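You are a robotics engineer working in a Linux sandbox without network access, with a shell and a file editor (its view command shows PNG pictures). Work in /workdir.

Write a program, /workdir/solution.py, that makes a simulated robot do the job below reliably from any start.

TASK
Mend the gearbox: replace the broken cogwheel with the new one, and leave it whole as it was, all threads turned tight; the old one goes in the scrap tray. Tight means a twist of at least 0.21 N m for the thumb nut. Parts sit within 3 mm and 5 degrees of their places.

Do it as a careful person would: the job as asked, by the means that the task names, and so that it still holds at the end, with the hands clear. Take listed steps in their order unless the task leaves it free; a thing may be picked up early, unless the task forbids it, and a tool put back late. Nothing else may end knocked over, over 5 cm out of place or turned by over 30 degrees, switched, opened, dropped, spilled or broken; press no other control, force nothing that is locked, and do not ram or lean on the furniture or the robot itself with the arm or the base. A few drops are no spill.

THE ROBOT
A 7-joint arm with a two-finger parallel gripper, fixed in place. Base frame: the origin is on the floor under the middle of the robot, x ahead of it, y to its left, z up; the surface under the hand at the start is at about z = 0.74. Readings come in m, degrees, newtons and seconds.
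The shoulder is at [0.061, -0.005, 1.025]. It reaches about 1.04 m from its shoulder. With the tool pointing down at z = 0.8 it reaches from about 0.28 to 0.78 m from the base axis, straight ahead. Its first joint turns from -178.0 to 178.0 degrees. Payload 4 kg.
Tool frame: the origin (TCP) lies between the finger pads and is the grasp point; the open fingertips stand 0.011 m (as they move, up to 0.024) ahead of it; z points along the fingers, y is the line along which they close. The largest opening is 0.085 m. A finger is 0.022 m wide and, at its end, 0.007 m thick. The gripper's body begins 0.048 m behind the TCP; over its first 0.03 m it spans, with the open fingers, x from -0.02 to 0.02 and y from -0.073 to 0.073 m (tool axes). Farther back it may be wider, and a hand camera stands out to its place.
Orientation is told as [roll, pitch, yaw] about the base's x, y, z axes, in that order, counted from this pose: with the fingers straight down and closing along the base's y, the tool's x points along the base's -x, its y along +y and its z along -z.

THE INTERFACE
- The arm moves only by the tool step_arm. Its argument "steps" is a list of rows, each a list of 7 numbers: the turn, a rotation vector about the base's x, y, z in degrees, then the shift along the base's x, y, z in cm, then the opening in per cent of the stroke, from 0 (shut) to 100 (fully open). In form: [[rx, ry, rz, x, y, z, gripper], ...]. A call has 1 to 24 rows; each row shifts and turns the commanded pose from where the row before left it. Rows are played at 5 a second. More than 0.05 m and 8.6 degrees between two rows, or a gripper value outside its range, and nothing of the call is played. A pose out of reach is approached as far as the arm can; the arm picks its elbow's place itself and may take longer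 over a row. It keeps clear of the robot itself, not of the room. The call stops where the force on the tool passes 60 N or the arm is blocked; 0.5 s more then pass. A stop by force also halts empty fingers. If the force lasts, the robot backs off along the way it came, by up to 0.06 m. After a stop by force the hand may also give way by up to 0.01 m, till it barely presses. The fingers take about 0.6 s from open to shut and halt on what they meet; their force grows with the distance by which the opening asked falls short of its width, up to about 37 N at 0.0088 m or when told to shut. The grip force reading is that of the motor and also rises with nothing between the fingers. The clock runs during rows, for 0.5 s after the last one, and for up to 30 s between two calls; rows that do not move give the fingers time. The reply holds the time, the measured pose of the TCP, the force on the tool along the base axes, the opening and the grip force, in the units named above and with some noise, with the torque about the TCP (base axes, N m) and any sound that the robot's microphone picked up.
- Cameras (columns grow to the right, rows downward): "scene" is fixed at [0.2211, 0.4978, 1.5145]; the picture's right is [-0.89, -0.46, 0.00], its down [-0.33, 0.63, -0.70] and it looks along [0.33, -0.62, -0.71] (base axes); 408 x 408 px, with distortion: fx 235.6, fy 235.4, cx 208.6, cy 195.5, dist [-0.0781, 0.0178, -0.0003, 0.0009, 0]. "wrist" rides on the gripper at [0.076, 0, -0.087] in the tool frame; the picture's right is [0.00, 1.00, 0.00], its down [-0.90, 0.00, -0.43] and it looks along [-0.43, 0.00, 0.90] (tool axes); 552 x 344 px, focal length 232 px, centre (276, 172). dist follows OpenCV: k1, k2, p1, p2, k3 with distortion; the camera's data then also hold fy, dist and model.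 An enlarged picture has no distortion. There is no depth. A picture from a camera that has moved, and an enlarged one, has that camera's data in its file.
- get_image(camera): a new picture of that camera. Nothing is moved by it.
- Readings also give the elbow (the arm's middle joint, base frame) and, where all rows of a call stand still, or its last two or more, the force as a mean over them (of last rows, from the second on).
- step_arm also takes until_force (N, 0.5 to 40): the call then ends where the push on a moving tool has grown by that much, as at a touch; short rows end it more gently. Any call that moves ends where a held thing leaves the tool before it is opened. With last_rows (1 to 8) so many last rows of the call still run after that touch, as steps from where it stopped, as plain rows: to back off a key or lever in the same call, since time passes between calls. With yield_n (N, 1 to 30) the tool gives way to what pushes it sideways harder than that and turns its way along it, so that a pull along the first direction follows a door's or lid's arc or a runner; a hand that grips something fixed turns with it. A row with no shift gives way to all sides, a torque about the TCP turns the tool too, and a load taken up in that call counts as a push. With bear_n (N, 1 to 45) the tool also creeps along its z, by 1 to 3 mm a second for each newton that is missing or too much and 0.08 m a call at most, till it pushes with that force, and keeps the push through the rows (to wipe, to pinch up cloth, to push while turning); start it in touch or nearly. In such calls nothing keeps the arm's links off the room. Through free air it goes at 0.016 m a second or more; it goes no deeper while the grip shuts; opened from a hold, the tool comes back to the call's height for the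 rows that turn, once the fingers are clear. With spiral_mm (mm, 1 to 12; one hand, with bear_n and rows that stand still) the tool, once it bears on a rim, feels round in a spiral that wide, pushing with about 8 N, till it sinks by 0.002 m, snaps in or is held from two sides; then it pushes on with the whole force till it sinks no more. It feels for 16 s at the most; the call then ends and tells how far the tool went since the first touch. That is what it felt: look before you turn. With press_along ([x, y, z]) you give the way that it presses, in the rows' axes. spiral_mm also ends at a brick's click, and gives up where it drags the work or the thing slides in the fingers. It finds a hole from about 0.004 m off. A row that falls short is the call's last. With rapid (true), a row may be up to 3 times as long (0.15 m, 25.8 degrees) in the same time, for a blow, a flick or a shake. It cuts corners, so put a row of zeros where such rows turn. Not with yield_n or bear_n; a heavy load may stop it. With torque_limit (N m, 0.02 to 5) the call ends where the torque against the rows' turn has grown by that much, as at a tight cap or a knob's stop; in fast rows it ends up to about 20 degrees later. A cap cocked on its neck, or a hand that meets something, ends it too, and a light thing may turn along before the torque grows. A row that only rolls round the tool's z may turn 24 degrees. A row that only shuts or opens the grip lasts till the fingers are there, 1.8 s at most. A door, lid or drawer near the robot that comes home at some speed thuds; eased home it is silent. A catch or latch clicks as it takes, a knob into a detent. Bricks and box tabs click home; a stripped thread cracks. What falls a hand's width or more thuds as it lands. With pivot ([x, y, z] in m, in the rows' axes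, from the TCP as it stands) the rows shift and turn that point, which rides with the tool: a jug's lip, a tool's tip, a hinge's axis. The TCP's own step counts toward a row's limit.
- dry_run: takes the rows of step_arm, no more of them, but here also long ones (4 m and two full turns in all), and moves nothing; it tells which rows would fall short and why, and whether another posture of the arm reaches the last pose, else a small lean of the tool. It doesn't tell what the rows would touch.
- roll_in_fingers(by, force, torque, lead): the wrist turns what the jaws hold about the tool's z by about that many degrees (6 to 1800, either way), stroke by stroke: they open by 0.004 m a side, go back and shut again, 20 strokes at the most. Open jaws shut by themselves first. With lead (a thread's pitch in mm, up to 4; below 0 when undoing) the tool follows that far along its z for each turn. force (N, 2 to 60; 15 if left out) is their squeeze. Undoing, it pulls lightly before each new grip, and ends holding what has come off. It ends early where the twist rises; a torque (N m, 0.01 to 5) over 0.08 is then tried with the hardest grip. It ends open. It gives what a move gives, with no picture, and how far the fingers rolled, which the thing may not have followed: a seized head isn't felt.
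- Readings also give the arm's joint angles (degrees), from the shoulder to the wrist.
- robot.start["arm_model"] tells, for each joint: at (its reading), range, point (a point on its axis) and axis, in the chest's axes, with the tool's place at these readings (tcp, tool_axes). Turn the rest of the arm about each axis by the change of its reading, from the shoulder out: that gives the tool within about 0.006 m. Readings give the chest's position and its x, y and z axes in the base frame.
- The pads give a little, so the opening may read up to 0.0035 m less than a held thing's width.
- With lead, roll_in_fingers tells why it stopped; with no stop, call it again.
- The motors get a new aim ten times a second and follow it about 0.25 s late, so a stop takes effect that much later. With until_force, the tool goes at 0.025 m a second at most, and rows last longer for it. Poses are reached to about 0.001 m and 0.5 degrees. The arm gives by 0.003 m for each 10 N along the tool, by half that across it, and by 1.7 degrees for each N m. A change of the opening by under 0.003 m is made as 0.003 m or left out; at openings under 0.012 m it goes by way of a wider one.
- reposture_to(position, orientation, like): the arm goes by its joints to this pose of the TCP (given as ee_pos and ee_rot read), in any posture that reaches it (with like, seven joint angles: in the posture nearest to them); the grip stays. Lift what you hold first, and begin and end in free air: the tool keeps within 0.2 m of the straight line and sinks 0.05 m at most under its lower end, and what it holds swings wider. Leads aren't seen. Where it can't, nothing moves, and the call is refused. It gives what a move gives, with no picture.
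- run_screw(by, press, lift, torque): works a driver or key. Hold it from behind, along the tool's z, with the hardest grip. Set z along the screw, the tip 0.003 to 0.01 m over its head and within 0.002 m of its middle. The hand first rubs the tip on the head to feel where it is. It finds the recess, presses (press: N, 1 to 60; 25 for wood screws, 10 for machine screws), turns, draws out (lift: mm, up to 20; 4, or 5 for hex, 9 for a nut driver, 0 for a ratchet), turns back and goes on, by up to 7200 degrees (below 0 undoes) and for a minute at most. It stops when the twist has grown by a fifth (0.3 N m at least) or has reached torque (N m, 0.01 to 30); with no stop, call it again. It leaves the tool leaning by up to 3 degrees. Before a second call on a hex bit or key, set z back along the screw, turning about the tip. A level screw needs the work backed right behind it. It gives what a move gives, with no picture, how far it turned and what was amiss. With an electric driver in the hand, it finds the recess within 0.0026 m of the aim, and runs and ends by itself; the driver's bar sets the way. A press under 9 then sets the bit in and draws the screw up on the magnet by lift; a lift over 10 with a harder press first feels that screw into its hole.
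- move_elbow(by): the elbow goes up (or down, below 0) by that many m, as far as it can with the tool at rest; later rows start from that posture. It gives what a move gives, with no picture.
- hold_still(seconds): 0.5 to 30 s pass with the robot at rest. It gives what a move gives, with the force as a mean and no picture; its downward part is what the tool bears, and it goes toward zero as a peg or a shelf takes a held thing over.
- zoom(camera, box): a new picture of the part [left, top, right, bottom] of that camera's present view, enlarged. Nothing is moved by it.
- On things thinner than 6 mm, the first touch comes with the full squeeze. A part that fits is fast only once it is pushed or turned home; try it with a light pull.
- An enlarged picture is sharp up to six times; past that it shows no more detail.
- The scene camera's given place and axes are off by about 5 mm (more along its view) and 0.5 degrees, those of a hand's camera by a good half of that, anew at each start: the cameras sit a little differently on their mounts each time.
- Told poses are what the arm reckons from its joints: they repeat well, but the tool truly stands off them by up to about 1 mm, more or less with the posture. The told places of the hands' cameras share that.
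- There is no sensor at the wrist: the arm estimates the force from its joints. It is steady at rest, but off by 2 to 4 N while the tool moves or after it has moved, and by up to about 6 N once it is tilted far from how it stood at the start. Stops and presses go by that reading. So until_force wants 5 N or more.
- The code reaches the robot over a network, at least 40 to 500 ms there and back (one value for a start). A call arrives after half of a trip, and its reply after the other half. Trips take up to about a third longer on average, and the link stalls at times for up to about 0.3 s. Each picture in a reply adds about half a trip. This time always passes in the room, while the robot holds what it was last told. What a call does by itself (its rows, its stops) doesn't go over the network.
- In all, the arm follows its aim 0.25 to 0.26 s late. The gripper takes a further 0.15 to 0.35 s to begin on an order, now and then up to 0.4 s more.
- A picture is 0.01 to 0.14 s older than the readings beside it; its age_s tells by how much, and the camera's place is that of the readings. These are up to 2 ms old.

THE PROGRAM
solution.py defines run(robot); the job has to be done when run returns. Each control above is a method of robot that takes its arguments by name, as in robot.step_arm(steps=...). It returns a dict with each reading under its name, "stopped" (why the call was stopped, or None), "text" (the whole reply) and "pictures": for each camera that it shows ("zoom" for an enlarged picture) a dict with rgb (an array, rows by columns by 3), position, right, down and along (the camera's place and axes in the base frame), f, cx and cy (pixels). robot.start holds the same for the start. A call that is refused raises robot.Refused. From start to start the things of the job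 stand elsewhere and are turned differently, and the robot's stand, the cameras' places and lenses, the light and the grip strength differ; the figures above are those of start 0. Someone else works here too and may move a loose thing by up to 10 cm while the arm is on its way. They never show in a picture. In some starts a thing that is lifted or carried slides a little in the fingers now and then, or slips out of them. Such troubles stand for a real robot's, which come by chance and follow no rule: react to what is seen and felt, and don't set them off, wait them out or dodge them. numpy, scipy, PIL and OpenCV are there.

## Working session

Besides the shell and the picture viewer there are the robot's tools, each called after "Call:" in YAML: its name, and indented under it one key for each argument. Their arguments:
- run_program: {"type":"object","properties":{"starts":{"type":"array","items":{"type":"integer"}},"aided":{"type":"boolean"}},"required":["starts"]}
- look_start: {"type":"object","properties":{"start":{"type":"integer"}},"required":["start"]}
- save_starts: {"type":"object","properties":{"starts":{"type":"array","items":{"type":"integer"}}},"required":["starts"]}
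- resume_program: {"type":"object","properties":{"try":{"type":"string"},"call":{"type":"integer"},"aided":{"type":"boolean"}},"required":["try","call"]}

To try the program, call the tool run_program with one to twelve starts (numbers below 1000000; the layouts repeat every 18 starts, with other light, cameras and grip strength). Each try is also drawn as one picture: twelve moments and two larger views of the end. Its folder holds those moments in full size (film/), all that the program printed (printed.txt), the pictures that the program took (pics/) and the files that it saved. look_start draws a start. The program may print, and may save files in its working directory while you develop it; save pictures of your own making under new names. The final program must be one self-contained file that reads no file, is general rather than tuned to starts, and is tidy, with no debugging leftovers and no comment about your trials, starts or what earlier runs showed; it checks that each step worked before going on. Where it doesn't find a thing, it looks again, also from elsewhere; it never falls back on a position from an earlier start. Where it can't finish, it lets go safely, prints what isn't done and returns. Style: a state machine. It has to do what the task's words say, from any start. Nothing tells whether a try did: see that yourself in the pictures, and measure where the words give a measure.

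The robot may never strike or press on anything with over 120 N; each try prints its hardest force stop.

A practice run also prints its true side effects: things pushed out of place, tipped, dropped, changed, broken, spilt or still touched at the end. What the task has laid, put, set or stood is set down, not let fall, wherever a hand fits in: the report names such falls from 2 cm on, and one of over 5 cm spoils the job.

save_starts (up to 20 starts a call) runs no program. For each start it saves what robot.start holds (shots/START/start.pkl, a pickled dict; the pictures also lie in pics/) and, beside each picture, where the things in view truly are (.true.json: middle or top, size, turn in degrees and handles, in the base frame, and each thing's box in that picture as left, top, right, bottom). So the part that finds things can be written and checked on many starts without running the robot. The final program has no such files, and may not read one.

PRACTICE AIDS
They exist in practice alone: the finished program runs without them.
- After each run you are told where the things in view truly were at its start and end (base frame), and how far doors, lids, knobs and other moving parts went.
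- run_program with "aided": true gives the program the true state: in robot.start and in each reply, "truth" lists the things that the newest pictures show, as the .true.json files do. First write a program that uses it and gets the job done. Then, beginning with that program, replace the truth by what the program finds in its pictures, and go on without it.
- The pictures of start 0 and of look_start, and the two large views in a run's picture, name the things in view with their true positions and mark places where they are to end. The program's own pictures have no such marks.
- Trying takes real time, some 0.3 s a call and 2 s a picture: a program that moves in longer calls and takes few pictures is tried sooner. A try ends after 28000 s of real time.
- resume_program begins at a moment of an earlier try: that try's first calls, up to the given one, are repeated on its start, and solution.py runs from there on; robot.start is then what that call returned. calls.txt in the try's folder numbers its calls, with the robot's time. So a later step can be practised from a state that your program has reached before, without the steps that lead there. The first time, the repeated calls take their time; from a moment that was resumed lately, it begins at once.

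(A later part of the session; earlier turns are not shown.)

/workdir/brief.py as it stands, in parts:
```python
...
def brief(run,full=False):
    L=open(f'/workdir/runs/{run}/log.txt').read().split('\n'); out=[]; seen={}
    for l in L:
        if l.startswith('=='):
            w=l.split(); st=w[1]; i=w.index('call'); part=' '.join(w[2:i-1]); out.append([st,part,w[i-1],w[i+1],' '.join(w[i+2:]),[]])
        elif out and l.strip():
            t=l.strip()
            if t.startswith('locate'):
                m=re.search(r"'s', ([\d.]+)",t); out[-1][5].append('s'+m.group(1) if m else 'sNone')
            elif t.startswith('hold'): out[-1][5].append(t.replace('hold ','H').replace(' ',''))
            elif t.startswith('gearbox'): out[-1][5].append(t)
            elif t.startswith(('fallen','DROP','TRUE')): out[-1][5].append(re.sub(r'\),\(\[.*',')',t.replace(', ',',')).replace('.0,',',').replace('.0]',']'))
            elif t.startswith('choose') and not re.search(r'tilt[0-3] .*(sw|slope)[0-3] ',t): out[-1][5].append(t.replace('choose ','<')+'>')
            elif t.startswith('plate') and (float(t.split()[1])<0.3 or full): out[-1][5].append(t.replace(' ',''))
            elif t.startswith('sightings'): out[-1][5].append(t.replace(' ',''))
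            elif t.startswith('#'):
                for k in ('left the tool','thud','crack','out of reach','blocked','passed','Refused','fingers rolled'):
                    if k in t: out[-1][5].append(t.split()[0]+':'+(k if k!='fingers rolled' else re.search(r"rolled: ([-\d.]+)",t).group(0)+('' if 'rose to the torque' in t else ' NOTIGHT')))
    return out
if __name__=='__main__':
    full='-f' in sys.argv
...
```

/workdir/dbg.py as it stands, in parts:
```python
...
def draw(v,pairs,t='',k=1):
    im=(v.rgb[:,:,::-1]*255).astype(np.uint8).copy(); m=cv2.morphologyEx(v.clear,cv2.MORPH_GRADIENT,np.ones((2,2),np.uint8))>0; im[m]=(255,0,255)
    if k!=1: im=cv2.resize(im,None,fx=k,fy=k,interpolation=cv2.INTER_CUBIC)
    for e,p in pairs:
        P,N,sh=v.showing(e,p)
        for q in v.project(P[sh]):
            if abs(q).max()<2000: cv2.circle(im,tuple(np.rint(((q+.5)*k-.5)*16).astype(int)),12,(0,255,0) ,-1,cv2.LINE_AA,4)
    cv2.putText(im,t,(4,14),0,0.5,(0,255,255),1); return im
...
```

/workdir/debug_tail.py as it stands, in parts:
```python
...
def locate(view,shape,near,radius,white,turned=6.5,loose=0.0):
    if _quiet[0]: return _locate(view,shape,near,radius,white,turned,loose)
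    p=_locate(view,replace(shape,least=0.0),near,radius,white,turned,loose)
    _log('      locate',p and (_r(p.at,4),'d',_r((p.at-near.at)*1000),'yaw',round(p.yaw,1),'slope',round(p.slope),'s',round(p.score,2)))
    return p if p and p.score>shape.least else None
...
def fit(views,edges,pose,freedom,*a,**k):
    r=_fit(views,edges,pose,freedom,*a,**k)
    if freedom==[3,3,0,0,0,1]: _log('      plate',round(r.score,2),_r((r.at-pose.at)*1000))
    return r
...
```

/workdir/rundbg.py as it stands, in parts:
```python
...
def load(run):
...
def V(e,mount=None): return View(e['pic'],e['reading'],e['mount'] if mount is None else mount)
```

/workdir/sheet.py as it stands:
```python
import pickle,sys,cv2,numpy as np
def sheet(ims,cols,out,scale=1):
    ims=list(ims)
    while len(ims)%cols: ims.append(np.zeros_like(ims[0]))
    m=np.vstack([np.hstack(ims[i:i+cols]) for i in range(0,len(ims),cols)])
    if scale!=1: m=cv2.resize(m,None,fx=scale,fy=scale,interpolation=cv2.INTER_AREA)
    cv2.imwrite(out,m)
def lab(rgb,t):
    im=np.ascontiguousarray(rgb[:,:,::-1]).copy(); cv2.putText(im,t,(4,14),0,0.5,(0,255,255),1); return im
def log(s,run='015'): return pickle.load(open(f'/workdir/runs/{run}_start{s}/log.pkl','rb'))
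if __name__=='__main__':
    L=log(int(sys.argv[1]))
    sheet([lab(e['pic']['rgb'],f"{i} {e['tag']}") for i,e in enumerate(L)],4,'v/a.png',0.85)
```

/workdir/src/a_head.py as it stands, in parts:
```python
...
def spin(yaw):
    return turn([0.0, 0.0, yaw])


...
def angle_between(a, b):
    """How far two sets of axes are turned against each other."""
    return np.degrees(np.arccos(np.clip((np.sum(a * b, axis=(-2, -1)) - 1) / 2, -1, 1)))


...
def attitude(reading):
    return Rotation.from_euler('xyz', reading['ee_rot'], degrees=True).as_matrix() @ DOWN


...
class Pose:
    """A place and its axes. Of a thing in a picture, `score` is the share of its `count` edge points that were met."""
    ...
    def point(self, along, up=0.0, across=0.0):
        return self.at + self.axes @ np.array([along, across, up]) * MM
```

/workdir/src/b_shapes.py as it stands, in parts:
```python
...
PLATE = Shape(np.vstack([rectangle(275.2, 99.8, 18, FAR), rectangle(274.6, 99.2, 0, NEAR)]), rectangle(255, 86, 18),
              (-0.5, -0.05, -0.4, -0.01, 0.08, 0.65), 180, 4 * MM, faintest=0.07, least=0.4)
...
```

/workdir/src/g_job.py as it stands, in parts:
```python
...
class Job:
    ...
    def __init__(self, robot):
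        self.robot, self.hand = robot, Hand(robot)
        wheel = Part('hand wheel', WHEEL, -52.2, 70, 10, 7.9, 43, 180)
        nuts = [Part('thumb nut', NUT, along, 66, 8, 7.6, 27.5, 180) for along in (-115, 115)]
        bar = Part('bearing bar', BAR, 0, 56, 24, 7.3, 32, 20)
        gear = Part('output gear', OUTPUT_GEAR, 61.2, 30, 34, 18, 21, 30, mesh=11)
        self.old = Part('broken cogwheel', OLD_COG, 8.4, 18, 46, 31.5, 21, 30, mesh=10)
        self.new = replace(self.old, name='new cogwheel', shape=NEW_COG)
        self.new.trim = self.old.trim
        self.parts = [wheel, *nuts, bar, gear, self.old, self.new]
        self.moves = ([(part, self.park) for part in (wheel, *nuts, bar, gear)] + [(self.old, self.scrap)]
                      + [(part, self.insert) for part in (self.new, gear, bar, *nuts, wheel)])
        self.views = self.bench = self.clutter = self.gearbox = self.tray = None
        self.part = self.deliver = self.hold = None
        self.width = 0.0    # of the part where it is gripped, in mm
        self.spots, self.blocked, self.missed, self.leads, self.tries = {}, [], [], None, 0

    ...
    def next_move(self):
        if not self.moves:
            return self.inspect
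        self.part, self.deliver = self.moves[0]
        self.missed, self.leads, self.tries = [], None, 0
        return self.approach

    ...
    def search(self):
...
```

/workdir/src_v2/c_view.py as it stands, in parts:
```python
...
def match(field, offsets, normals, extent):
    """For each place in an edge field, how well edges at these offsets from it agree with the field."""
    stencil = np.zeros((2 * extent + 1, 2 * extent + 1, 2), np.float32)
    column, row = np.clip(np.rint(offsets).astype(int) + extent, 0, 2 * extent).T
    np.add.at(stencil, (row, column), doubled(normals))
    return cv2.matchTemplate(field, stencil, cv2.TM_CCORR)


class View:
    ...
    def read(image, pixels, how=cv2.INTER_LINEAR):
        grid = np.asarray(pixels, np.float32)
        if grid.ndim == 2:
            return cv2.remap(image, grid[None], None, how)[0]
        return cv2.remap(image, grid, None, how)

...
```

```bash
cd /workdir; cat rundbg.py dbg.py; cat exp_rim.py; ls runs | tail -30; python3 - <<'E'
import pickle
P=pickle.load(open('/workdir/runs/030_start129/pics.pkl','rb'))
e=[p for p in P if p['n']==822][0]
for t in e['truth']: print(t)
E
du -sh runs; df -h /workdir | tail -1; nproc
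```

```text
exec(open('/workdir/dbg.py').read())
def load(run):
    L=pickle.load(open(f'/workdir/runs/{run}/pics.pkl','rb'))
    fs=sorted((f[:-4] for f in glob.glob(f'/workdir/runs/{run}/pics/*.png') if '/000_' not in f),key=lambda f:int(f.split('/')[-1].split('_')[0]))
    out=[]
    for e,f in zip(L,fs):
        d=json.load(open(f+'.json')); d['rgb']=cv2.imread(f+'.png')[:,:,::-1].copy()
        e['pic']=d; e['file']=f; out.append(e)
    assert len(L)==len(fs),(len(L),len(fs))
    return {e['n']:e for e in out}
def V(e,mount=None): return View(e['pic'],e['reading'],e['mount'] if mount is None else mount)
import json,glob,pickle,time
for f in sorted(glob.glob('/workdir/src/[a-e]_*.py')): exec(open(f).read())
from sheet import *
def T(e,n): return [t for t in e['truth'] if t['name']==n and 'centre' in t]
def filepic(path,width=0.04,wrist=None):
    d=json.load(open(path+'.json')); d['rgb']=cv2.imread(path+'.png')[:,:,::-1].copy()
    w=json.load(open(wrist+'.json')) if wrist else d
    Rc=np.array([w['right'],w['down'],w['along']]); T=np.array([[0,1,0],[-0.9028,0,-0.430],[-0.430,0,0.9028]])
    R=Rc.T@T; rd=dict(ee_rot=Rotation.from_matrix(R@DOWN).as_euler('xyz',degrees=True),ee_pos=np.array(w['position'])-R@[0.0763,0,-0.0865],width=width)
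    return d,rd
def draw(v,pairs,t='',k=1):
    im=(v.rgb[:,:,::-1]*255).astype(np.uint8).copy(); m=cv2.morphologyEx(v.clear,cv2.MORPH_GRADIENT,np.ones((2,2),np.uint8))>0; im[m]=(255,0,255)
    if k!=1: im=cv2.resize(im,None,fx=k,fy=k,interpolation=cv2.INTER_CUBIC)
    for e,p in pairs:
        P,N,sh=v.showing(e,p)
        for q in v.project(P[sh]):
            if abs(q).max()<2000: cv2.circle(im,tuple(np.rint(((q+.5)*k-.5)*16).astype(int)),12,(0,255,0) ,-1,cv2.LINE_AA,4)
    cv2.putText(im,t,(4,14),0,0.5,(0,255,255),1); return im
def flat(v,c,z,half,n=250,yaw=0):
    g=np.arange(-n,n+1)*half/n; X,Y=np.meshgrid(g,g); return v.read(v.rgb,v.project(np.dstack([X,Y,0*X])@spin(yaw).T+[c[0],c[1],z]),cv2.INTER_CUBIC)
def resid(v,e,p,reach=1.2):
    t=v.trace(e,p,reach*MM)
    if t is None: return np.zeros((0,3))
    i,f,a,w,sz=t; P,N,_=v.showing(e,p); q=v.project(P[i]); g=np.sum((v.project(P[i]+N[i]*MM)-q)*a,1)
    near=np.sum((v.eye-P[i])*N[i],1)>0
    return np.c_[np.sum((f-q)*a,1)/g,w,near]
def rep(name,rs):
    r=np.vstack(rs); s=name
    for k in (0,1):
        q=r[(r[:,2]==k)]
        if len(q): g=q[q[:,1]>0.5]; s+=f"  {'near' if k else 'far'}: n={len(q)} seen={len(g)/len(q):.2f} "+(str(np.percentile(g[:,0],[20,50,80]).round(2)) if len(g) else '')
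    print(s)

_lift=Job.lift; _n=[0]
def _true(self):
    ts=[q for q in self.robot.truth or [] if q['name']=='cogwheel' and 'centre' in q]
    return ts and (ts[0]['centre'],ts[0]['tilt'],_r((np.array(ts[0]['centre'])-self.gearbox.at)@self.gearbox.axes*1000,0))
def _put(self,axes,centre):
    hand=self.hand; tool_ax=axes@self.hold.axes.T
    mid=tool_ax@self.hold.point(0,4.75)
    tool=Pose(at_height(centre-mid,TABLE+self.hang(tool_ax)),tool_ax)
    self.carry(tool.at); hand.descend(Pose(tool.at+0.03*UP,tool_ax)); hand.feel(tool.at-0.006*UP,5); self.let_go(); hand.travel(centre)
def _exp_lift(self):
    nxt=_lift(self); part,hand=self.part,self.hand
    rng=self.__dict__.setdefault('_rng',np.random.default_rng(int(abs(self.gearbox.at[0]*1e7))%100000))
    if nxt!=self.deliver: return nxt
    if self.skew<10 and _n[0]!=len(self.moves) and _n[0]!=-len(self.moves):
        _n[0]=len(self.moves); self.find_tray(); hand.rise(TRAVEL+0.05)
        ax=turn([-37,0,0])@spin(-90)@DOWN@self.hold.axes
        _put(self,ax,self.tray.at+[-0.01,0.070+0.012,0]); _log('DROP lean'); raise Dropped
    if self.width==DISC and _n[0]==len(self.moves):
        _n[0]=-len(self.moves); slope=[90,139,139,90][len(self.moves)%4]
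        centre=np.array([0.56,self.gearbox.at[1]+0.29,TABLE]); opts=[]
        for way in rng.permutation(np.arange(0,360,20)):
            level=tilted(-tilt_of(hand.axes@self.hold.axes[:,2]))@hand.axes
            for sg in (1,-1):
                ta=spin(way)@level@turn([sg*slope,0,0])
                if hand.can_take(Pose(centre+0.1*UP,ta),0.03): opts.append(ta)
        _put(self,opts[0]@self.hold.axes,centre); _log('DROP',slope); raise Dropped
    return nxt
_exp_lift.__name__='lift'; Job.lift=_exp_lift
_gr=Job.grips
Job.grips=lambda self,pose: [] if _n[0]==len(self.moves) and pose.slope>25 else _gr(self,pose)
_la=Job.views_round
def _look(self,point,radius=None,turned=0):
    r=_la(self,point,radius,turned)
    if not radius: _log('TRUE',_true(self))
    return r
Job.views_round=_look
_pl=Job.plan
def _plan(self):
    r=_pl(self); self.moves=[(self.new,self.park)]*3; return r
Job.plan=_plan
Job.inspect=lambda self: None
TRIES=6
025_start111
025_start112
025_start113
025_start114
025_start115
025_start116
025_start117
025_start118
025_start119
026_start18
026_start25
026_start27
027_start18
027_start24
027_start27
028_start18
028_start27
029_start27
030_start120
030_start121
030_start122
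030_start123
030_start124
030_start125
030_start126
030_start127
030_start128
030_start129
030_start130
030_start131
{'name': 'gearbox base', 'centre': [0.702, 0.168, 0.777], 'size': [0.276, 0.1, 0.074], 'yaw': -106.0, 'tilt': 0, 'foot_top_z': [0.74, 0.814]}
{'name': 'pinion gear', 'centre': [0.716, 0.217, 0.789], 'size': [0.045, 0.045, 0.062], 'yaw': -105.0, 'tilt': 0, 'foot_top_z': [0.758, 0.82]}
{'name': 'cogwheel', 'centre': [0.7, 0.16, 0.777], 'size': [0.085, 0.085, 0.037], 'yaw': 96.0, 'tilt': 0, 'foot_top_z': [0.758, 0.795]}
{'name': 'output gear', 'centre': [0.685, 0.109, 0.782], 'size': [0.075, 0.075, 0.025], 'yaw': -106.0, 'tilt': 0, 'foot_top_z': [0.77, 0.795]}
{'name': 'bearing bar', 'centre': [0.702, 0.168, 0.801], 'size': [0.26, 0.032, 0.01], 'yaw': -106.0, 'tilt': 0, 'foot_top_z': [0.796, 0.806]}
{'name': 'thumb nut', 'centre': [0.74, 0.277, 0.844], 'size': [0.028, 0.027, 0.015], 'yaw': 164.0, 'tilt': 2, 'foot_top_z': [0.835, 0.852]}
{'name': 'thumb nut', 'centre': [0.56, -0.114, 0.747], 'size': [0.028, 0.027, 0.015], 'yaw': -120.0, 'tilt': 0, 'foot_top_z': [0.74, 0.755]}
{'name': 'hand wheel', 'centre': [0.5, 0.278, 0.748], 'size': [0.044, 0.043, 0.016], 'yaw': -107.0, 'tilt': 0, 'foot_top_z': [0.74, 0.756]}
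{'name': 'broken cogwheel', 'centre': [0.709, -0.171, 0.762], 'size': [0.085, 0.085, 0.037], 'yaw': 166.0, 'tilt': 0, 'foot_top_z': [0.744, 0.781]}
{'name': 'scrap tray', 'top': [0.708, -0.17, 0.744], 'size': [0.13, 0.116], 'yaw': -90.0}
{'name': 'leaflet', 'centre': [0.932, 0.131, 0.873], 'size': [0.42, 0.193, 0.265], 'yaw': -83.0, 'tilt': 0, 'foot_top_z': [0.74, 1.005]}
1.9G	runs
/dev/vda        252G  3.4G   78G   5% /
2
```

```bash
cd /workdir; cat > t40.py <<'E'
exec(open('rundbg.py').read())
import re,sys,ast
np.set_printoptions(precision=1,suppress=True,floatmode='fixed')
ALONG={'hand wheel':[-52.2],'thumb nut':[-115,115],'bearing bar':[0],'output gear':[61.2],'broken cogwheel':[8.4],'new cogwheel':[8.4]}
def analyse(run,reaches,freedom):
    P=load(run); L=open(f'runs/{run}/log.txt').read().split('\n')
    g=[l for l in L if 'gearbox [' in l][0]; m=re.search(r'gearbox (\[.*?\]) ([-\d.]+)',g); G=Pose(ast.literal_eval(m.group(1)),spin(float(m.group(2))))
    st=None; ref={}; last=None; out=[]
    for k,l in enumerate(L):
        if l.startswith('=='): w=l.split(); st=w[1]; part=' '.join(w[2:w.index('call')-1])
        if l.strip().startswith('plate') and st in('approach','insert'):
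            n=int(L[k-1].split()[0][1:]); e=P[n]; v=V(e); f=fit([v],PLATE.edges,G,freedom,reaches=reaches)
            u=((v.tool.at-G.at)@G.axes)[0]*1000; a=min(ALONG[part],key=lambda a:abs(a-u))
            d=((f.point(a)-G.point(a))@G.axes)[:2]*1000
            if st=='approach': ref.setdefault(a,(d,f.score))
            else: last=(a,d,f.score,n)
        if st=='release' and l.strip().startswith('locate') and last:
            m=re.search(r"'d', (\[.*?\])",l)
            if m:
                real=(np.array(ast.literal_eval(m.group(1)))@G.axes)[:2]; a,d,s,n=last
                out.append((run,n,a,ref[a][0],ref[a][1],d,s,real))
    return out
if __name__=='__main__':
    R=[]
    for run in sorted(glob.glob('runs/030_*')+glob.glob('runs/025_*')):
        R+=analyse(run[5:],(3,2,1.2,.8,.6),[3,3,0,0,0,1])
    pickle.dump(R,open('plate.pkl','wb'))
    for a in (8.4,61.2,0,-115,115,-52.2):
        Q=[r for r in R if r[2]==a]
        ref=np.array([r[3] for r in Q]); d=np.array([r[5] for r in Q]); real=np.array([r[7] for r in Q])
        print(a,len(Q),'ref rms',np.sqrt((ref**2).mean(0)),'max',abs(ref).max(0),'| pred rms',np.sqrt(((d-ref)**2).mean(0)),'real rms',np.sqrt((real**2).mean(0)),'resid rms',np.sqrt(((d-ref-real)**2).mean(0)),'max',abs(d-ref-real).max(0),'scores',np.round(np.percentile([r[4] for r in Q],[0,10,50]),2).tolist(),np.round(np.percentile([r[6] for r in Q],[0,10,50]),2).tolist())
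    for r in R:
        if abs(r[5]-r[3]).max()>0.8 or abs(r[7]).max()>1: print(r[0],r[1],r[2],'ref',r[3],round(r[4],2),'pred',r[5]-r[3],round(r[6],2),'real',r[7])
E
time python3 t40.py
```

```text
8.4 24 ref rms [0.4 0.2] max [1.3 0.4] | pred rms [0.5 0.2] real rms [0.3 0.3] resid rms [0.5 0.3] max [1.0 0.7] scores [0.76, 0.81, 0.92] [0.49, 0.61, 0.66]
61.2 24 ref rms [0.6 0.2] max [1.1 0.6] | pred rms [0.9 0.2] real rms [0.3 0.2] resid rms [1.0 0.4] max [2.8 1.0] scores [0.83, 0.87, 0.93] [0.54, 0.61, 0.69]
0 23 ref rms [0.6 0.2] max [1.4 0.4] | pred rms [0.6 0.2] real rms [0.3 0.3] resid rms [0.7 0.4] max [1.7 0.8] scores [0.71, 0.79, 0.86] [0.61, 0.71, 0.77]
-115 24 ref rms [0.3 0.3] max [0.8 0.8] | pred rms [0.3 0.4] real rms [0.4 1.0] resid rms [0.5 0.8] max [1.7 2.6] scores [0.71, 0.77, 0.84] [0.64, 0.76, 0.86]
115 22 ref rms [0.4 0.5] max [0.9 1.0] | pred rms [0.6 0.3] real rms [0.5 0.5] resid rms [0.7 0.5] max [1.6 1.3] scores [0.71, 0.78, 0.87] [0.7, 0.82, 0.86]
-52.2 23 ref rms [0.5 0.2] max [0.8 0.6] | pred rms [0.7 0.5] real rms [0.6 0.6] resid rms [0.7 0.4] max [1.6 1.3] scores [0.78, 0.82, 0.88] [0.7, 0.7, 0.72]
025_start108 323 0 ref [ 0.8 -0.3] 0.89 pred [-1.0 -0.0] 0.75 real [-0.1  0.3]
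025_start108 437 115 ref [ 0.8 -0.5] 0.85 pred [-0.8 -0.0] 0.82 real [-0.4 -0.0]
025_start109 299 61.2 ref [ 1.1 -0.1] 0.95 pred [-1.0  0.1] 0.61 real [ 0.5 -0.1]
025_start112 315 61.2 ref [0.3 0.3] 0.93 pred [-2.0  0.1] 0.66 real [0.4 0.1]
025_start113 294 8.4 ref [ 0.3 -0.3] 0.94 pred [ 0.9 -0.1] 0.62 real [-0.0  0.3]
025_start113 350 0 ref [ 1.2 -0.3] 0.85 pred [-0.9 -0.2] 0.78 real [0.1 0.3]
025_start114 495 115 ref [-0.5  0.8] 1.0 pred [0.3 0.0] 1.0 real [ 0.1 -1.0]
025_start115 412 115 ref [ 0.1 -0.2] 0.8 pred [0.5 0.5] 0.84 real [ 1.2 -0.2]
025_start115 482 -52.2 ref [-0.4 -0.0] 0.89 pred [1.3 0.0] 0.88 real [ 1.7 -0.1]
025_start117 269 8.4 ref [ 0.2 -0.0] 0.94 pred [ 1.0 -0.2] 0.69 real [0.5 0.3]
025_start117 356 0 ref [1.4 0.4] 0.86 pred [-1.0 -0.3] 0.8 real [0.4 0.2]
025_start117 523 -52.2 ref [0.6 0.1] 0.87 pred [-1.0  0.5] 0.72 real [0.7 0.4]
025_start118 346 -115 ref [-0.4  0.3] 0.71 pred [-0.4 -0.4] 0.64 real [-0.1 -1.6]
025_start118 492 -52.2 ref [0.8 0.1] 0.92 pred [ 0.6 -1.4] 0.89 real [ 1.1 -1.9]
025_start118 543 -52.2 ref [0.8 0.1] 0.92 pred [ 0.8 -1.4] 0.94 real [ 0.3 -0.2]
025_start119 299 61.2 ref [-0.0 -0.1] 0.87 pred [-0.9 -0.1] 0.69 real [-0.1 -0.0]
025_start119 506 -52.2 ref [0.0 0.1] 0.92 pred [-0.9 -0.8] 0.88 real [ 0.1 -0.5]
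030_start120 425 115 ref [0.3 0.7] 0.82 pred [-0.3 -0.6] 0.82 real [ 1.2 -0.7]
030_start120 497 -52.2 ref [-0.5 -0.3] 1.0 pred [ 1.0 -0.4] 0.97 real [ 1.0 -0.5]
030_start123 540 -52.2 ref [0.8 0.2] 0.87 pred [-1.1 -0.2] 0.72 real [-0.8 -0.1]
030_start126 299 61.2 ref [ 0.2 -0.1] 0.89 pred [-1.3 -0.5] 0.67 real [0.4 0.1]
030_start127 494 115 ref [ 0.2 -0.6] 0.99 pred [-1.1 -0.1] 0.88 real [-0.4  0.4]
030_start128 602 -52.2 ref [0.8 0.1] 0.86 pred [-0.8  0.1] 0.7 real [0.6 0.2]
030_start129 309 61.2 ref [ 0.9 -0.1] 0.93 pred [-3.1  0.1] 0.67 real [-0.3 -0.1]
030_start129 392 -115 ref [-0.0 -0.1] 0.97 pred [ 0.2 -0.1] 1.0 real [ 0.2 -2.7]
030_start129 534 -115 ref [-0.0 -0.1] 0.97 pred [-0.2 -1.5] 0.66 real [-0.2 -2.9]
030_start130 434 0 ref [-0.6  0.1] 0.86 pred [ 1.2 -0.2] 0.8 real [-0.4 -0.1]
030_start131 479 -115 ref [-0.1 -0.3] 0.75 pred [0.9 0.3] 0.76 real [-0.8 -0.2]
030_start131 550 115 ref [-0.0  0.2] 0.99 pred [-1.4 -0.0] 0.81 real [-0.6  1.0]
real	0m14.447s
user	0m11.894s
sys	0m0.711s
```

```bash
cd /workdir; cat > t41.py <<'E'
exec(open('rundbg.py').read())
import re,sys,ast
np.set_printoptions(precision=1,suppress=True,floatmode='fixed')
R=[]
for run in sorted(glob.glob('runs/030_*')+glob.glob('runs/025_*')):
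    run=run[5:]; P=load(run); L=open(f'runs/{run}/log.txt').read().split('\n')
    g=[l for l in L if 'gearbox [' in l][0]; m=re.search(r'gearbox (\[.*?\]) ([-\d.]+)',g); G=Pose(ast.literal_eval(m.group(1)),spin(float(m.group(2))))
    ins=[e for e in P.values() if e['state']=='inspect']
    if not ins: continue
    e=ins[-1]; v=V(e)
    c=min([q for q in P.values() if q['state']=='calibrate'],key=lambda q:angle_between(attitude(q['reading']),attitude(e['reading'])))
    vc=V(c,e['mount']); ang=angle_between(vc.tool.axes,v.tool.axes)
    a,b=(locate(w,PLATE,G,0.015,e['white']) for w in (vc,v))
    D=lambda f,u:((f.point(u)-G.point(u))@G.axes)[:2]*1000
    k=max(i for i,l in enumerate(L) if l.startswith('== release')); l=[l for l in L[k:] if 'locate' in l][0]
    real=(np.array(ast.literal_eval(re.search(r"'d', (\[.*?\])",l).group(1)))@G.axes)[:2]
    print(run,'ang%.0f'%ang,'ref',D(a,-115),D(a,115),'%.2f'%a.score,'drift',D(b,-115)-D(a,-115),D(b,115)-D(a,115),'%.2f'%b.score,'wheel pred',D(b,-52)-D(a,-52),'real',real)
    R.append(D(b,-52)-D(a,-52)-real)
print(np.sqrt((np.array(R)**2).mean(0))*10)
E
time python3 t41.py
```

```text
025_start108 ang1 ref [ 0.2 -0.4] [0.2 0.0] 0.79 drift [-0.3 -0.2] [-0.3 -0.8] 0.82 wheel pred [-0.3 -0.4] real [-0.2  0.0]
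025_start109 ang1 ref [0.2 0.2] [ 0.2 -0.1] 0.65 drift [ 0.4 -0.2] [ 0.4 -0.6] 0.67 wheel pred [ 0.4 -0.3] real [0.2 0.1]
025_start110 ang0 ref [0.3 0.2] [0.3 0.1] 0.76 drift [-0.5  0.6] [-0.5  0.5] 0.70 wheel pred [-0.5  0.6] real [-0.4  0.6]
025_start112 ang1 ref [-0.0 -0.3] [-0.0  0.1] 0.82 drift [ 0.4 -0.5] [0.4 0.1] 0.76 wheel pred [ 0.4 -0.3] real [ 0.4 -0.6]
025_start113 ang0 ref [0.2 0.1] [ 0.2 -0.1] 0.70 drift [ 0.5 -3.6] [ 0.5 -0.7] 0.58 wheel pred [ 0.5 -2.8] real [ 0.7 -0.1]
025_start114 ang0 ref [ 0.1 -0.2] [0.1 0.0] 0.67 drift [0.4 0.6] [ 0.4 -1.1] 0.58 wheel pred [0.4 0.1] real [ 0.2 -0.2]
025_start115 ang0 ref [0.1 0.8] [0.1 0.2] 0.63 drift [1.1 0.2] [ 1.1 -0.6] 0.63 wheel pred [ 1.1 -0.0] real [ 1.7 -0.1]
025_start116 ang1 ref [-0.1  0.2] [-0.1 -0.0] 0.63 drift [-0.0  0.4] [-0.0 -0.1] 0.58 wheel pred [-0.0  0.2] real [0.1 0.2]
025_start117 ang1 ref [-0.2  0.1] [-0.2 -0.3] 0.72 drift [0.1 0.8] [ 0.1 -0.5] 0.78 wheel pred [0.1 0.4] real [0.7 0.4]
025_start118 ang1 ref [ 0.2 -0.2] [ 0.2 -0.3] 0.77 drift [ 0.7 -3.1] [ 0.6 -0.4] 0.71 wheel pred [ 0.7 -2.4] real [ 0.3 -0.2]
025_start119 ang1 ref [0.6 0.5] [ 0.6 -0.0] 0.63 drift [-0.3 -3.7] [-0.3 -2.2] 0.50 wheel pred [-0.3 -3.3] real [ 0.1 -0.5]
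030_start120 ang1 ref [0.2 0.1] [ 0.2 -0.1] 0.74 drift [ 0.9 -0.6] [ 0.9 -0.9] 0.81 wheel pred [ 0.9 -0.7] real [ 1.0 -0.5]
030_start121 ang1 ref [ 0.0 -0.2] [ 0.0 -0.4] 0.76 drift [-0.5 -0.0] [-0.5  0.2] 0.76 wheel pred [-0.5  0.0] real [-0.3 -0.4]
030_start122 ang1 ref [0.2 0.1] [ 0.2 -0.1] 0.64 drift [ 0.3 -0.2] [ 0.3 -0.2] 0.70 wheel pred [ 0.3 -0.2] real [ 0.6 -0.2]
030_start123 ang6 ref [-0.0  0.1] [-0.0  0.6] 0.70 drift [-0.1  0.9] [-0.1 -0.6] 0.66 wheel pred [-0.1  0.5] real [-0.8 -0.1]
030_start124 ang1 ref [0.5 0.0] [0.5 0.2] 0.73 drift [-0.0  0.2] [-0.0 -0.1] 0.84 wheel pred [-0.0  0.1] real [-0.3 -0.0]
030_start125 ang1 ref [-0.1  0.2] [-0.1  0.0] 0.68 drift [ 0.8 -0.3] [ 0.8 -0.7] 0.55 wheel pred [ 0.8 -0.4] real [0.4 0.5]
030_start126 ang1 ref [0.1 0.1] [ 0.1 -0.1] 0.75 drift [0.7 0.8] [0.7 0.7] 0.75 wheel pred [0.7 0.8] real [0.8 0.7]
030_start127 ang1 ref [ 0.2 -0.3] [0.2 0.1] 0.75 drift [-0.1 -0.0] [-0.1 -0.4] 0.71 wheel pred [-0.1 -0.1] real [-0.4 -0.3]
030_start128 ang1 ref [ 0.4 -0.4] [0.4 0.0] 0.74 drift [0.2 0.9] [0.2 0.4] 0.75 wheel pred [0.2 0.8] real [0.6 0.2]
030_start130 ang1 ref [ 0.0 -0.2] [ 0.0 -0.4] 0.77 drift [0.0 0.0] [0.0 0.4] 0.77 wheel pred [0.0 0.1] real [-0.0  0.6]
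030_start131 ang0 ref [ 0.1 -0.2] [0.1 0.2] 0.76 drift [-0.5  0.3] [-0.5  1.2] 0.77 wheel pred [-0.5  0.6] real [-0.7  0.7]
[ 3.3 10.1]
real	0m14.005s
user	0m13.990s
sys	0m0.212s
```

```bash
cd /workdir; cat > t42.py <<'E'
exec(open('rundbg.py').read())
import re,sys,ast
ims=[]
for run in ['025_start113','025_start118','025_start119']:
    P=load(run); L=open(f'runs/{run}/log.txt').read().split('\n')
    g=[l for l in L if 'gearbox [' in l][0]; m=re.search(r'gearbox (\[.*?\]) ([-\d.]+)',g); G=Pose(ast.literal_eval(m.group(1)),spin(float(m.group(2))))
    e=[e for e in P.values() if e['state']=='inspect'][-1]; v=V(e)
    c=min([q for q in P.values() if q['state']=='calibrate'],key=lambda q:angle_between(attitude(q['reading']),attitude(e['reading'])))
    vc=V(c,e['mount'])
    ims.append(np.hstack([draw(w,[(PLATE.edges,locate(w,PLATE,G,0.015,e['white']))],run,2)[120:560,160:940] for w in (vc,v)]))
cv2.imwrite('v/a.png',np.vstack(ims))
E
python3 t42.py
```

```text
(no output)
```

View /workdir/v/a.png

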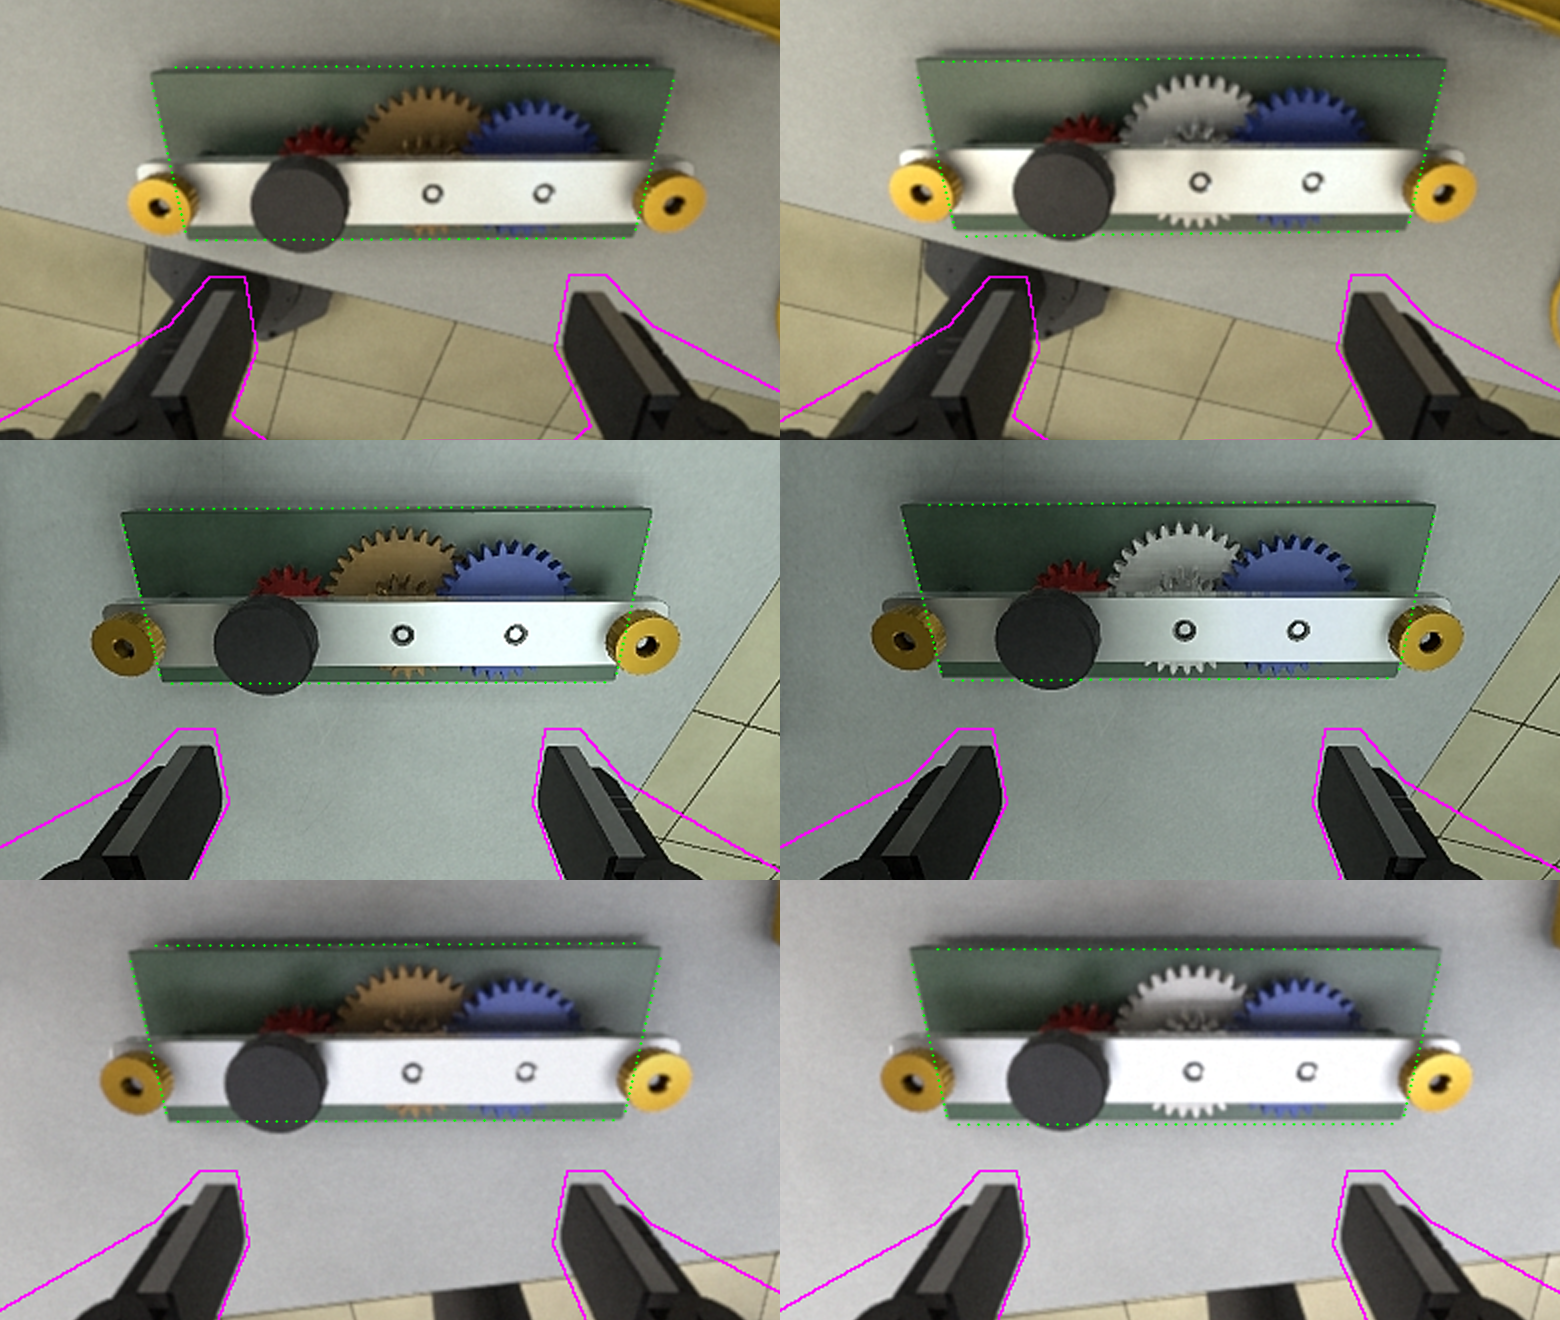

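```bash
cd /workdir; cat > t43.py <<'E'
import re,glob,ast,numpy as np,collections
D=collections.defaultdict(list)
for f in sorted(glob.glob('runs/0[23]*/log.txt')):
    st=None; prev=None
    for l in open(f):
        if l.startswith('=='): st=l.split()[1]
        m=re.match(r"\s+#(\d+) (\d+) ([\d.]+) (\[.*?\]) e (\[.*?\]) (\[.*?\]) F (\[.*?\]) w ([\d.]+) ([\d.]+) j (\[.*?\])",l)
        if not m: continue
        n,rows,t,p,e,r,F,w,g,j=[ast.literal_eval(x) for x in m.groups()]
        aim=p[2]*1000-e[2]
        if prev and rows==2 and st in('screw','unscrew','press') and abs(aim-prev[0]-3.5)<0.25 and g>20:
            D[st].append((round(p[2]*1000-prev[1],1),F[2]-prev[2],F[2],prev[3],j[1],f[5:-8],n))
        prev=(aim,p[2]*1000,F[2],e[2])
for st,v in D.items():
    r=np.array([x[0] for x in v]); print(st,len(v),np.histogram(r,np.arange(-1,5.1,.5))[0])
    for x in sorted(v):
        if 1.0<=x[0]<=2.8: print('   ',x)
E
python3 t43.py
```

```text
unscrew 779 [  0   0 681   0   0   0   7  29  37  19   5   1]
    (2.0, -2.0, -1.0, 3.2, 84.0, '030_start130', 167)
    (2.1, -2.0, 0.0, 2.3, 84.0, '025_start112', 163)
    (2.2, -1.0, -3.0, 3.0, 101.0, '022_start25', 216)
    (2.4, -2.0, -4.0, 2.3, 101.0, '025_start115', 161)
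    (2.4, -1.0, -1.0, 2.4, 84.0, '025_start108', 93)
    (2.4, -1.0, -0.0, 2.7, 94.0, '025_start114', 93)
    (2.4, 0.0, -2.0, 3.0, 101.0, '020_start25', 186)
    (2.5, -3.0, 1.0, 1.7, 40.0, '021_start14', 169)
    (2.5, -2.0, 0.0, 1.9, 56.0, '030_start130', 97)
    (2.5, 0.0, -1.0, 3.2, 101.0, '023_start25', 235)
    (2.5, -0.0, -0.0, 1.9, 61.0, '020_start30', 111)
    (2.5, 0.0, 0.0, 3.2, 102.0, '023_start18', 295)
    (2.6, -1.0, -1.0, 1.6, 17.0, '030_start129', 673)
    (2.7, -1.0, -2.0, 2.3, 101.0, '026_start25', 208)
    (2.7, 0.0, -1.0, 2.3, 102.0, '026_start18', 279)
    (2.7, 0.0, -1.0, 2.6, 104.0, '025_start118', 164)
    (2.7, 1.0, 0.0, 2.2, 64.0, '025_start109', 160)
    (2.8, -3.0, -1.0, 2.2, 39.0, '020_start32', 152)
    (2.8, -2.0, -3.0, 1.6, 61.0, '030_start120', 96)
    (2.8, -1.0, -2.0, -0.2, 59.0, '023_start25', 669)
    (2.8, -1.0, -2.0, 1.7, 62.0, '030_start128', 95)
    (2.8, -1.0, -2.0, 2.1, 58.0, '023_start25', 129)
    (2.8, -1.0, -2.0, 2.4, 84.0, '020_start18', 181)
    (2.8, -1.0, -1.0, 1.8, 83.0, '025_start114', 163)
    (2.8, -1.0, -0.0, 1.9, 102.0, '022_start18', 241)
    (2.8, -1.0, -0.0, 2.7, 39.0, '020_start32', 91)
    (2.8, 0.0, -1.0, 2.2, 40.0, '021_start14', 97)
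    (2.8, -0.0, -0.0, 2.8, 102.0, '020_start18', 262)
    (2.8, 0.0, 1.0, 2.3, 42.0, '025_start116', 161)
screw 63 [ 0  0 58  0  1  1  2  1  0  0  0  0]
    (1.2, -4.0, -1.0, 0.8, 19.0, '030_start129', 695)
    (1.6, -4.0, -2.0, 0.6, 18.0, '030_start129', 833)
    (2.0, -4.0, -1.0, 0.8, 18.0, '030_start129', 689)
    (2.4, -4.0, -1.0, 0.5, 68.0, '025_start119', 353)
    (2.8, -2.0, -1.0, -0.2, 68.0, '025_start119', 359)
press 37 [ 0  0  0 16 13  0  2  4  2  0  0  0]
    (1.0, -7.0, -6.0, 0.0, 96.0, '025_start114', 575)
    (1.0, -7.0, -3.0, 0.0, 65.0, '025_start110', 540)
    (1.0, -5.0, -4.0, 0.1, 68.0, '030_start124', 515)
    (1.0, -5.0, -4.0, 0.1, 94.0, '025_start108', 516)
    (1.0, -4.0, -5.0, 0.1, 75.0, '023_start25', 1011)
    (1.1, -8.0, -4.0, 0.0, 72.0, '025_start119', 516)
    (1.1, -7.0, -5.0, 0.0, 86.0, '025_start117', 530)
    (1.1, -5.0, -3.0, 0.0, 68.0, '025_start112', 517)
    (1.1, -5.0, -2.0, 0.1, 69.0, '025_start118', 553)
    (1.2, -8.0, -3.0, 0.0, 69.0, '030_start130', 611)
    (1.2, -6.0, -6.0, 0.0, 96.0, '021_start13', 498)
    (1.2, -5.0, -4.0, 0.0, 80.0, '025_start109', 532)
    (1.3, -5.0, -4.0, 0.0, 76.0, '025_start115', 490)
    (2.0, -3.0, -1.0, 0.4, 45.0, '021_start14', 497)
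    (2.1, -4.0, -1.0, 0.3, 68.0, '025_start118', 499)
    (2.6, -2.0, -1.0, 0.4, 71.0, '025_start119', 513)
    (2.7, -3.0, 2.0, 0.4, 65.0, '025_start116', 548)
    (2.8, -3.0, 1.0, 0.3, 64.0, '025_start110', 537)
```

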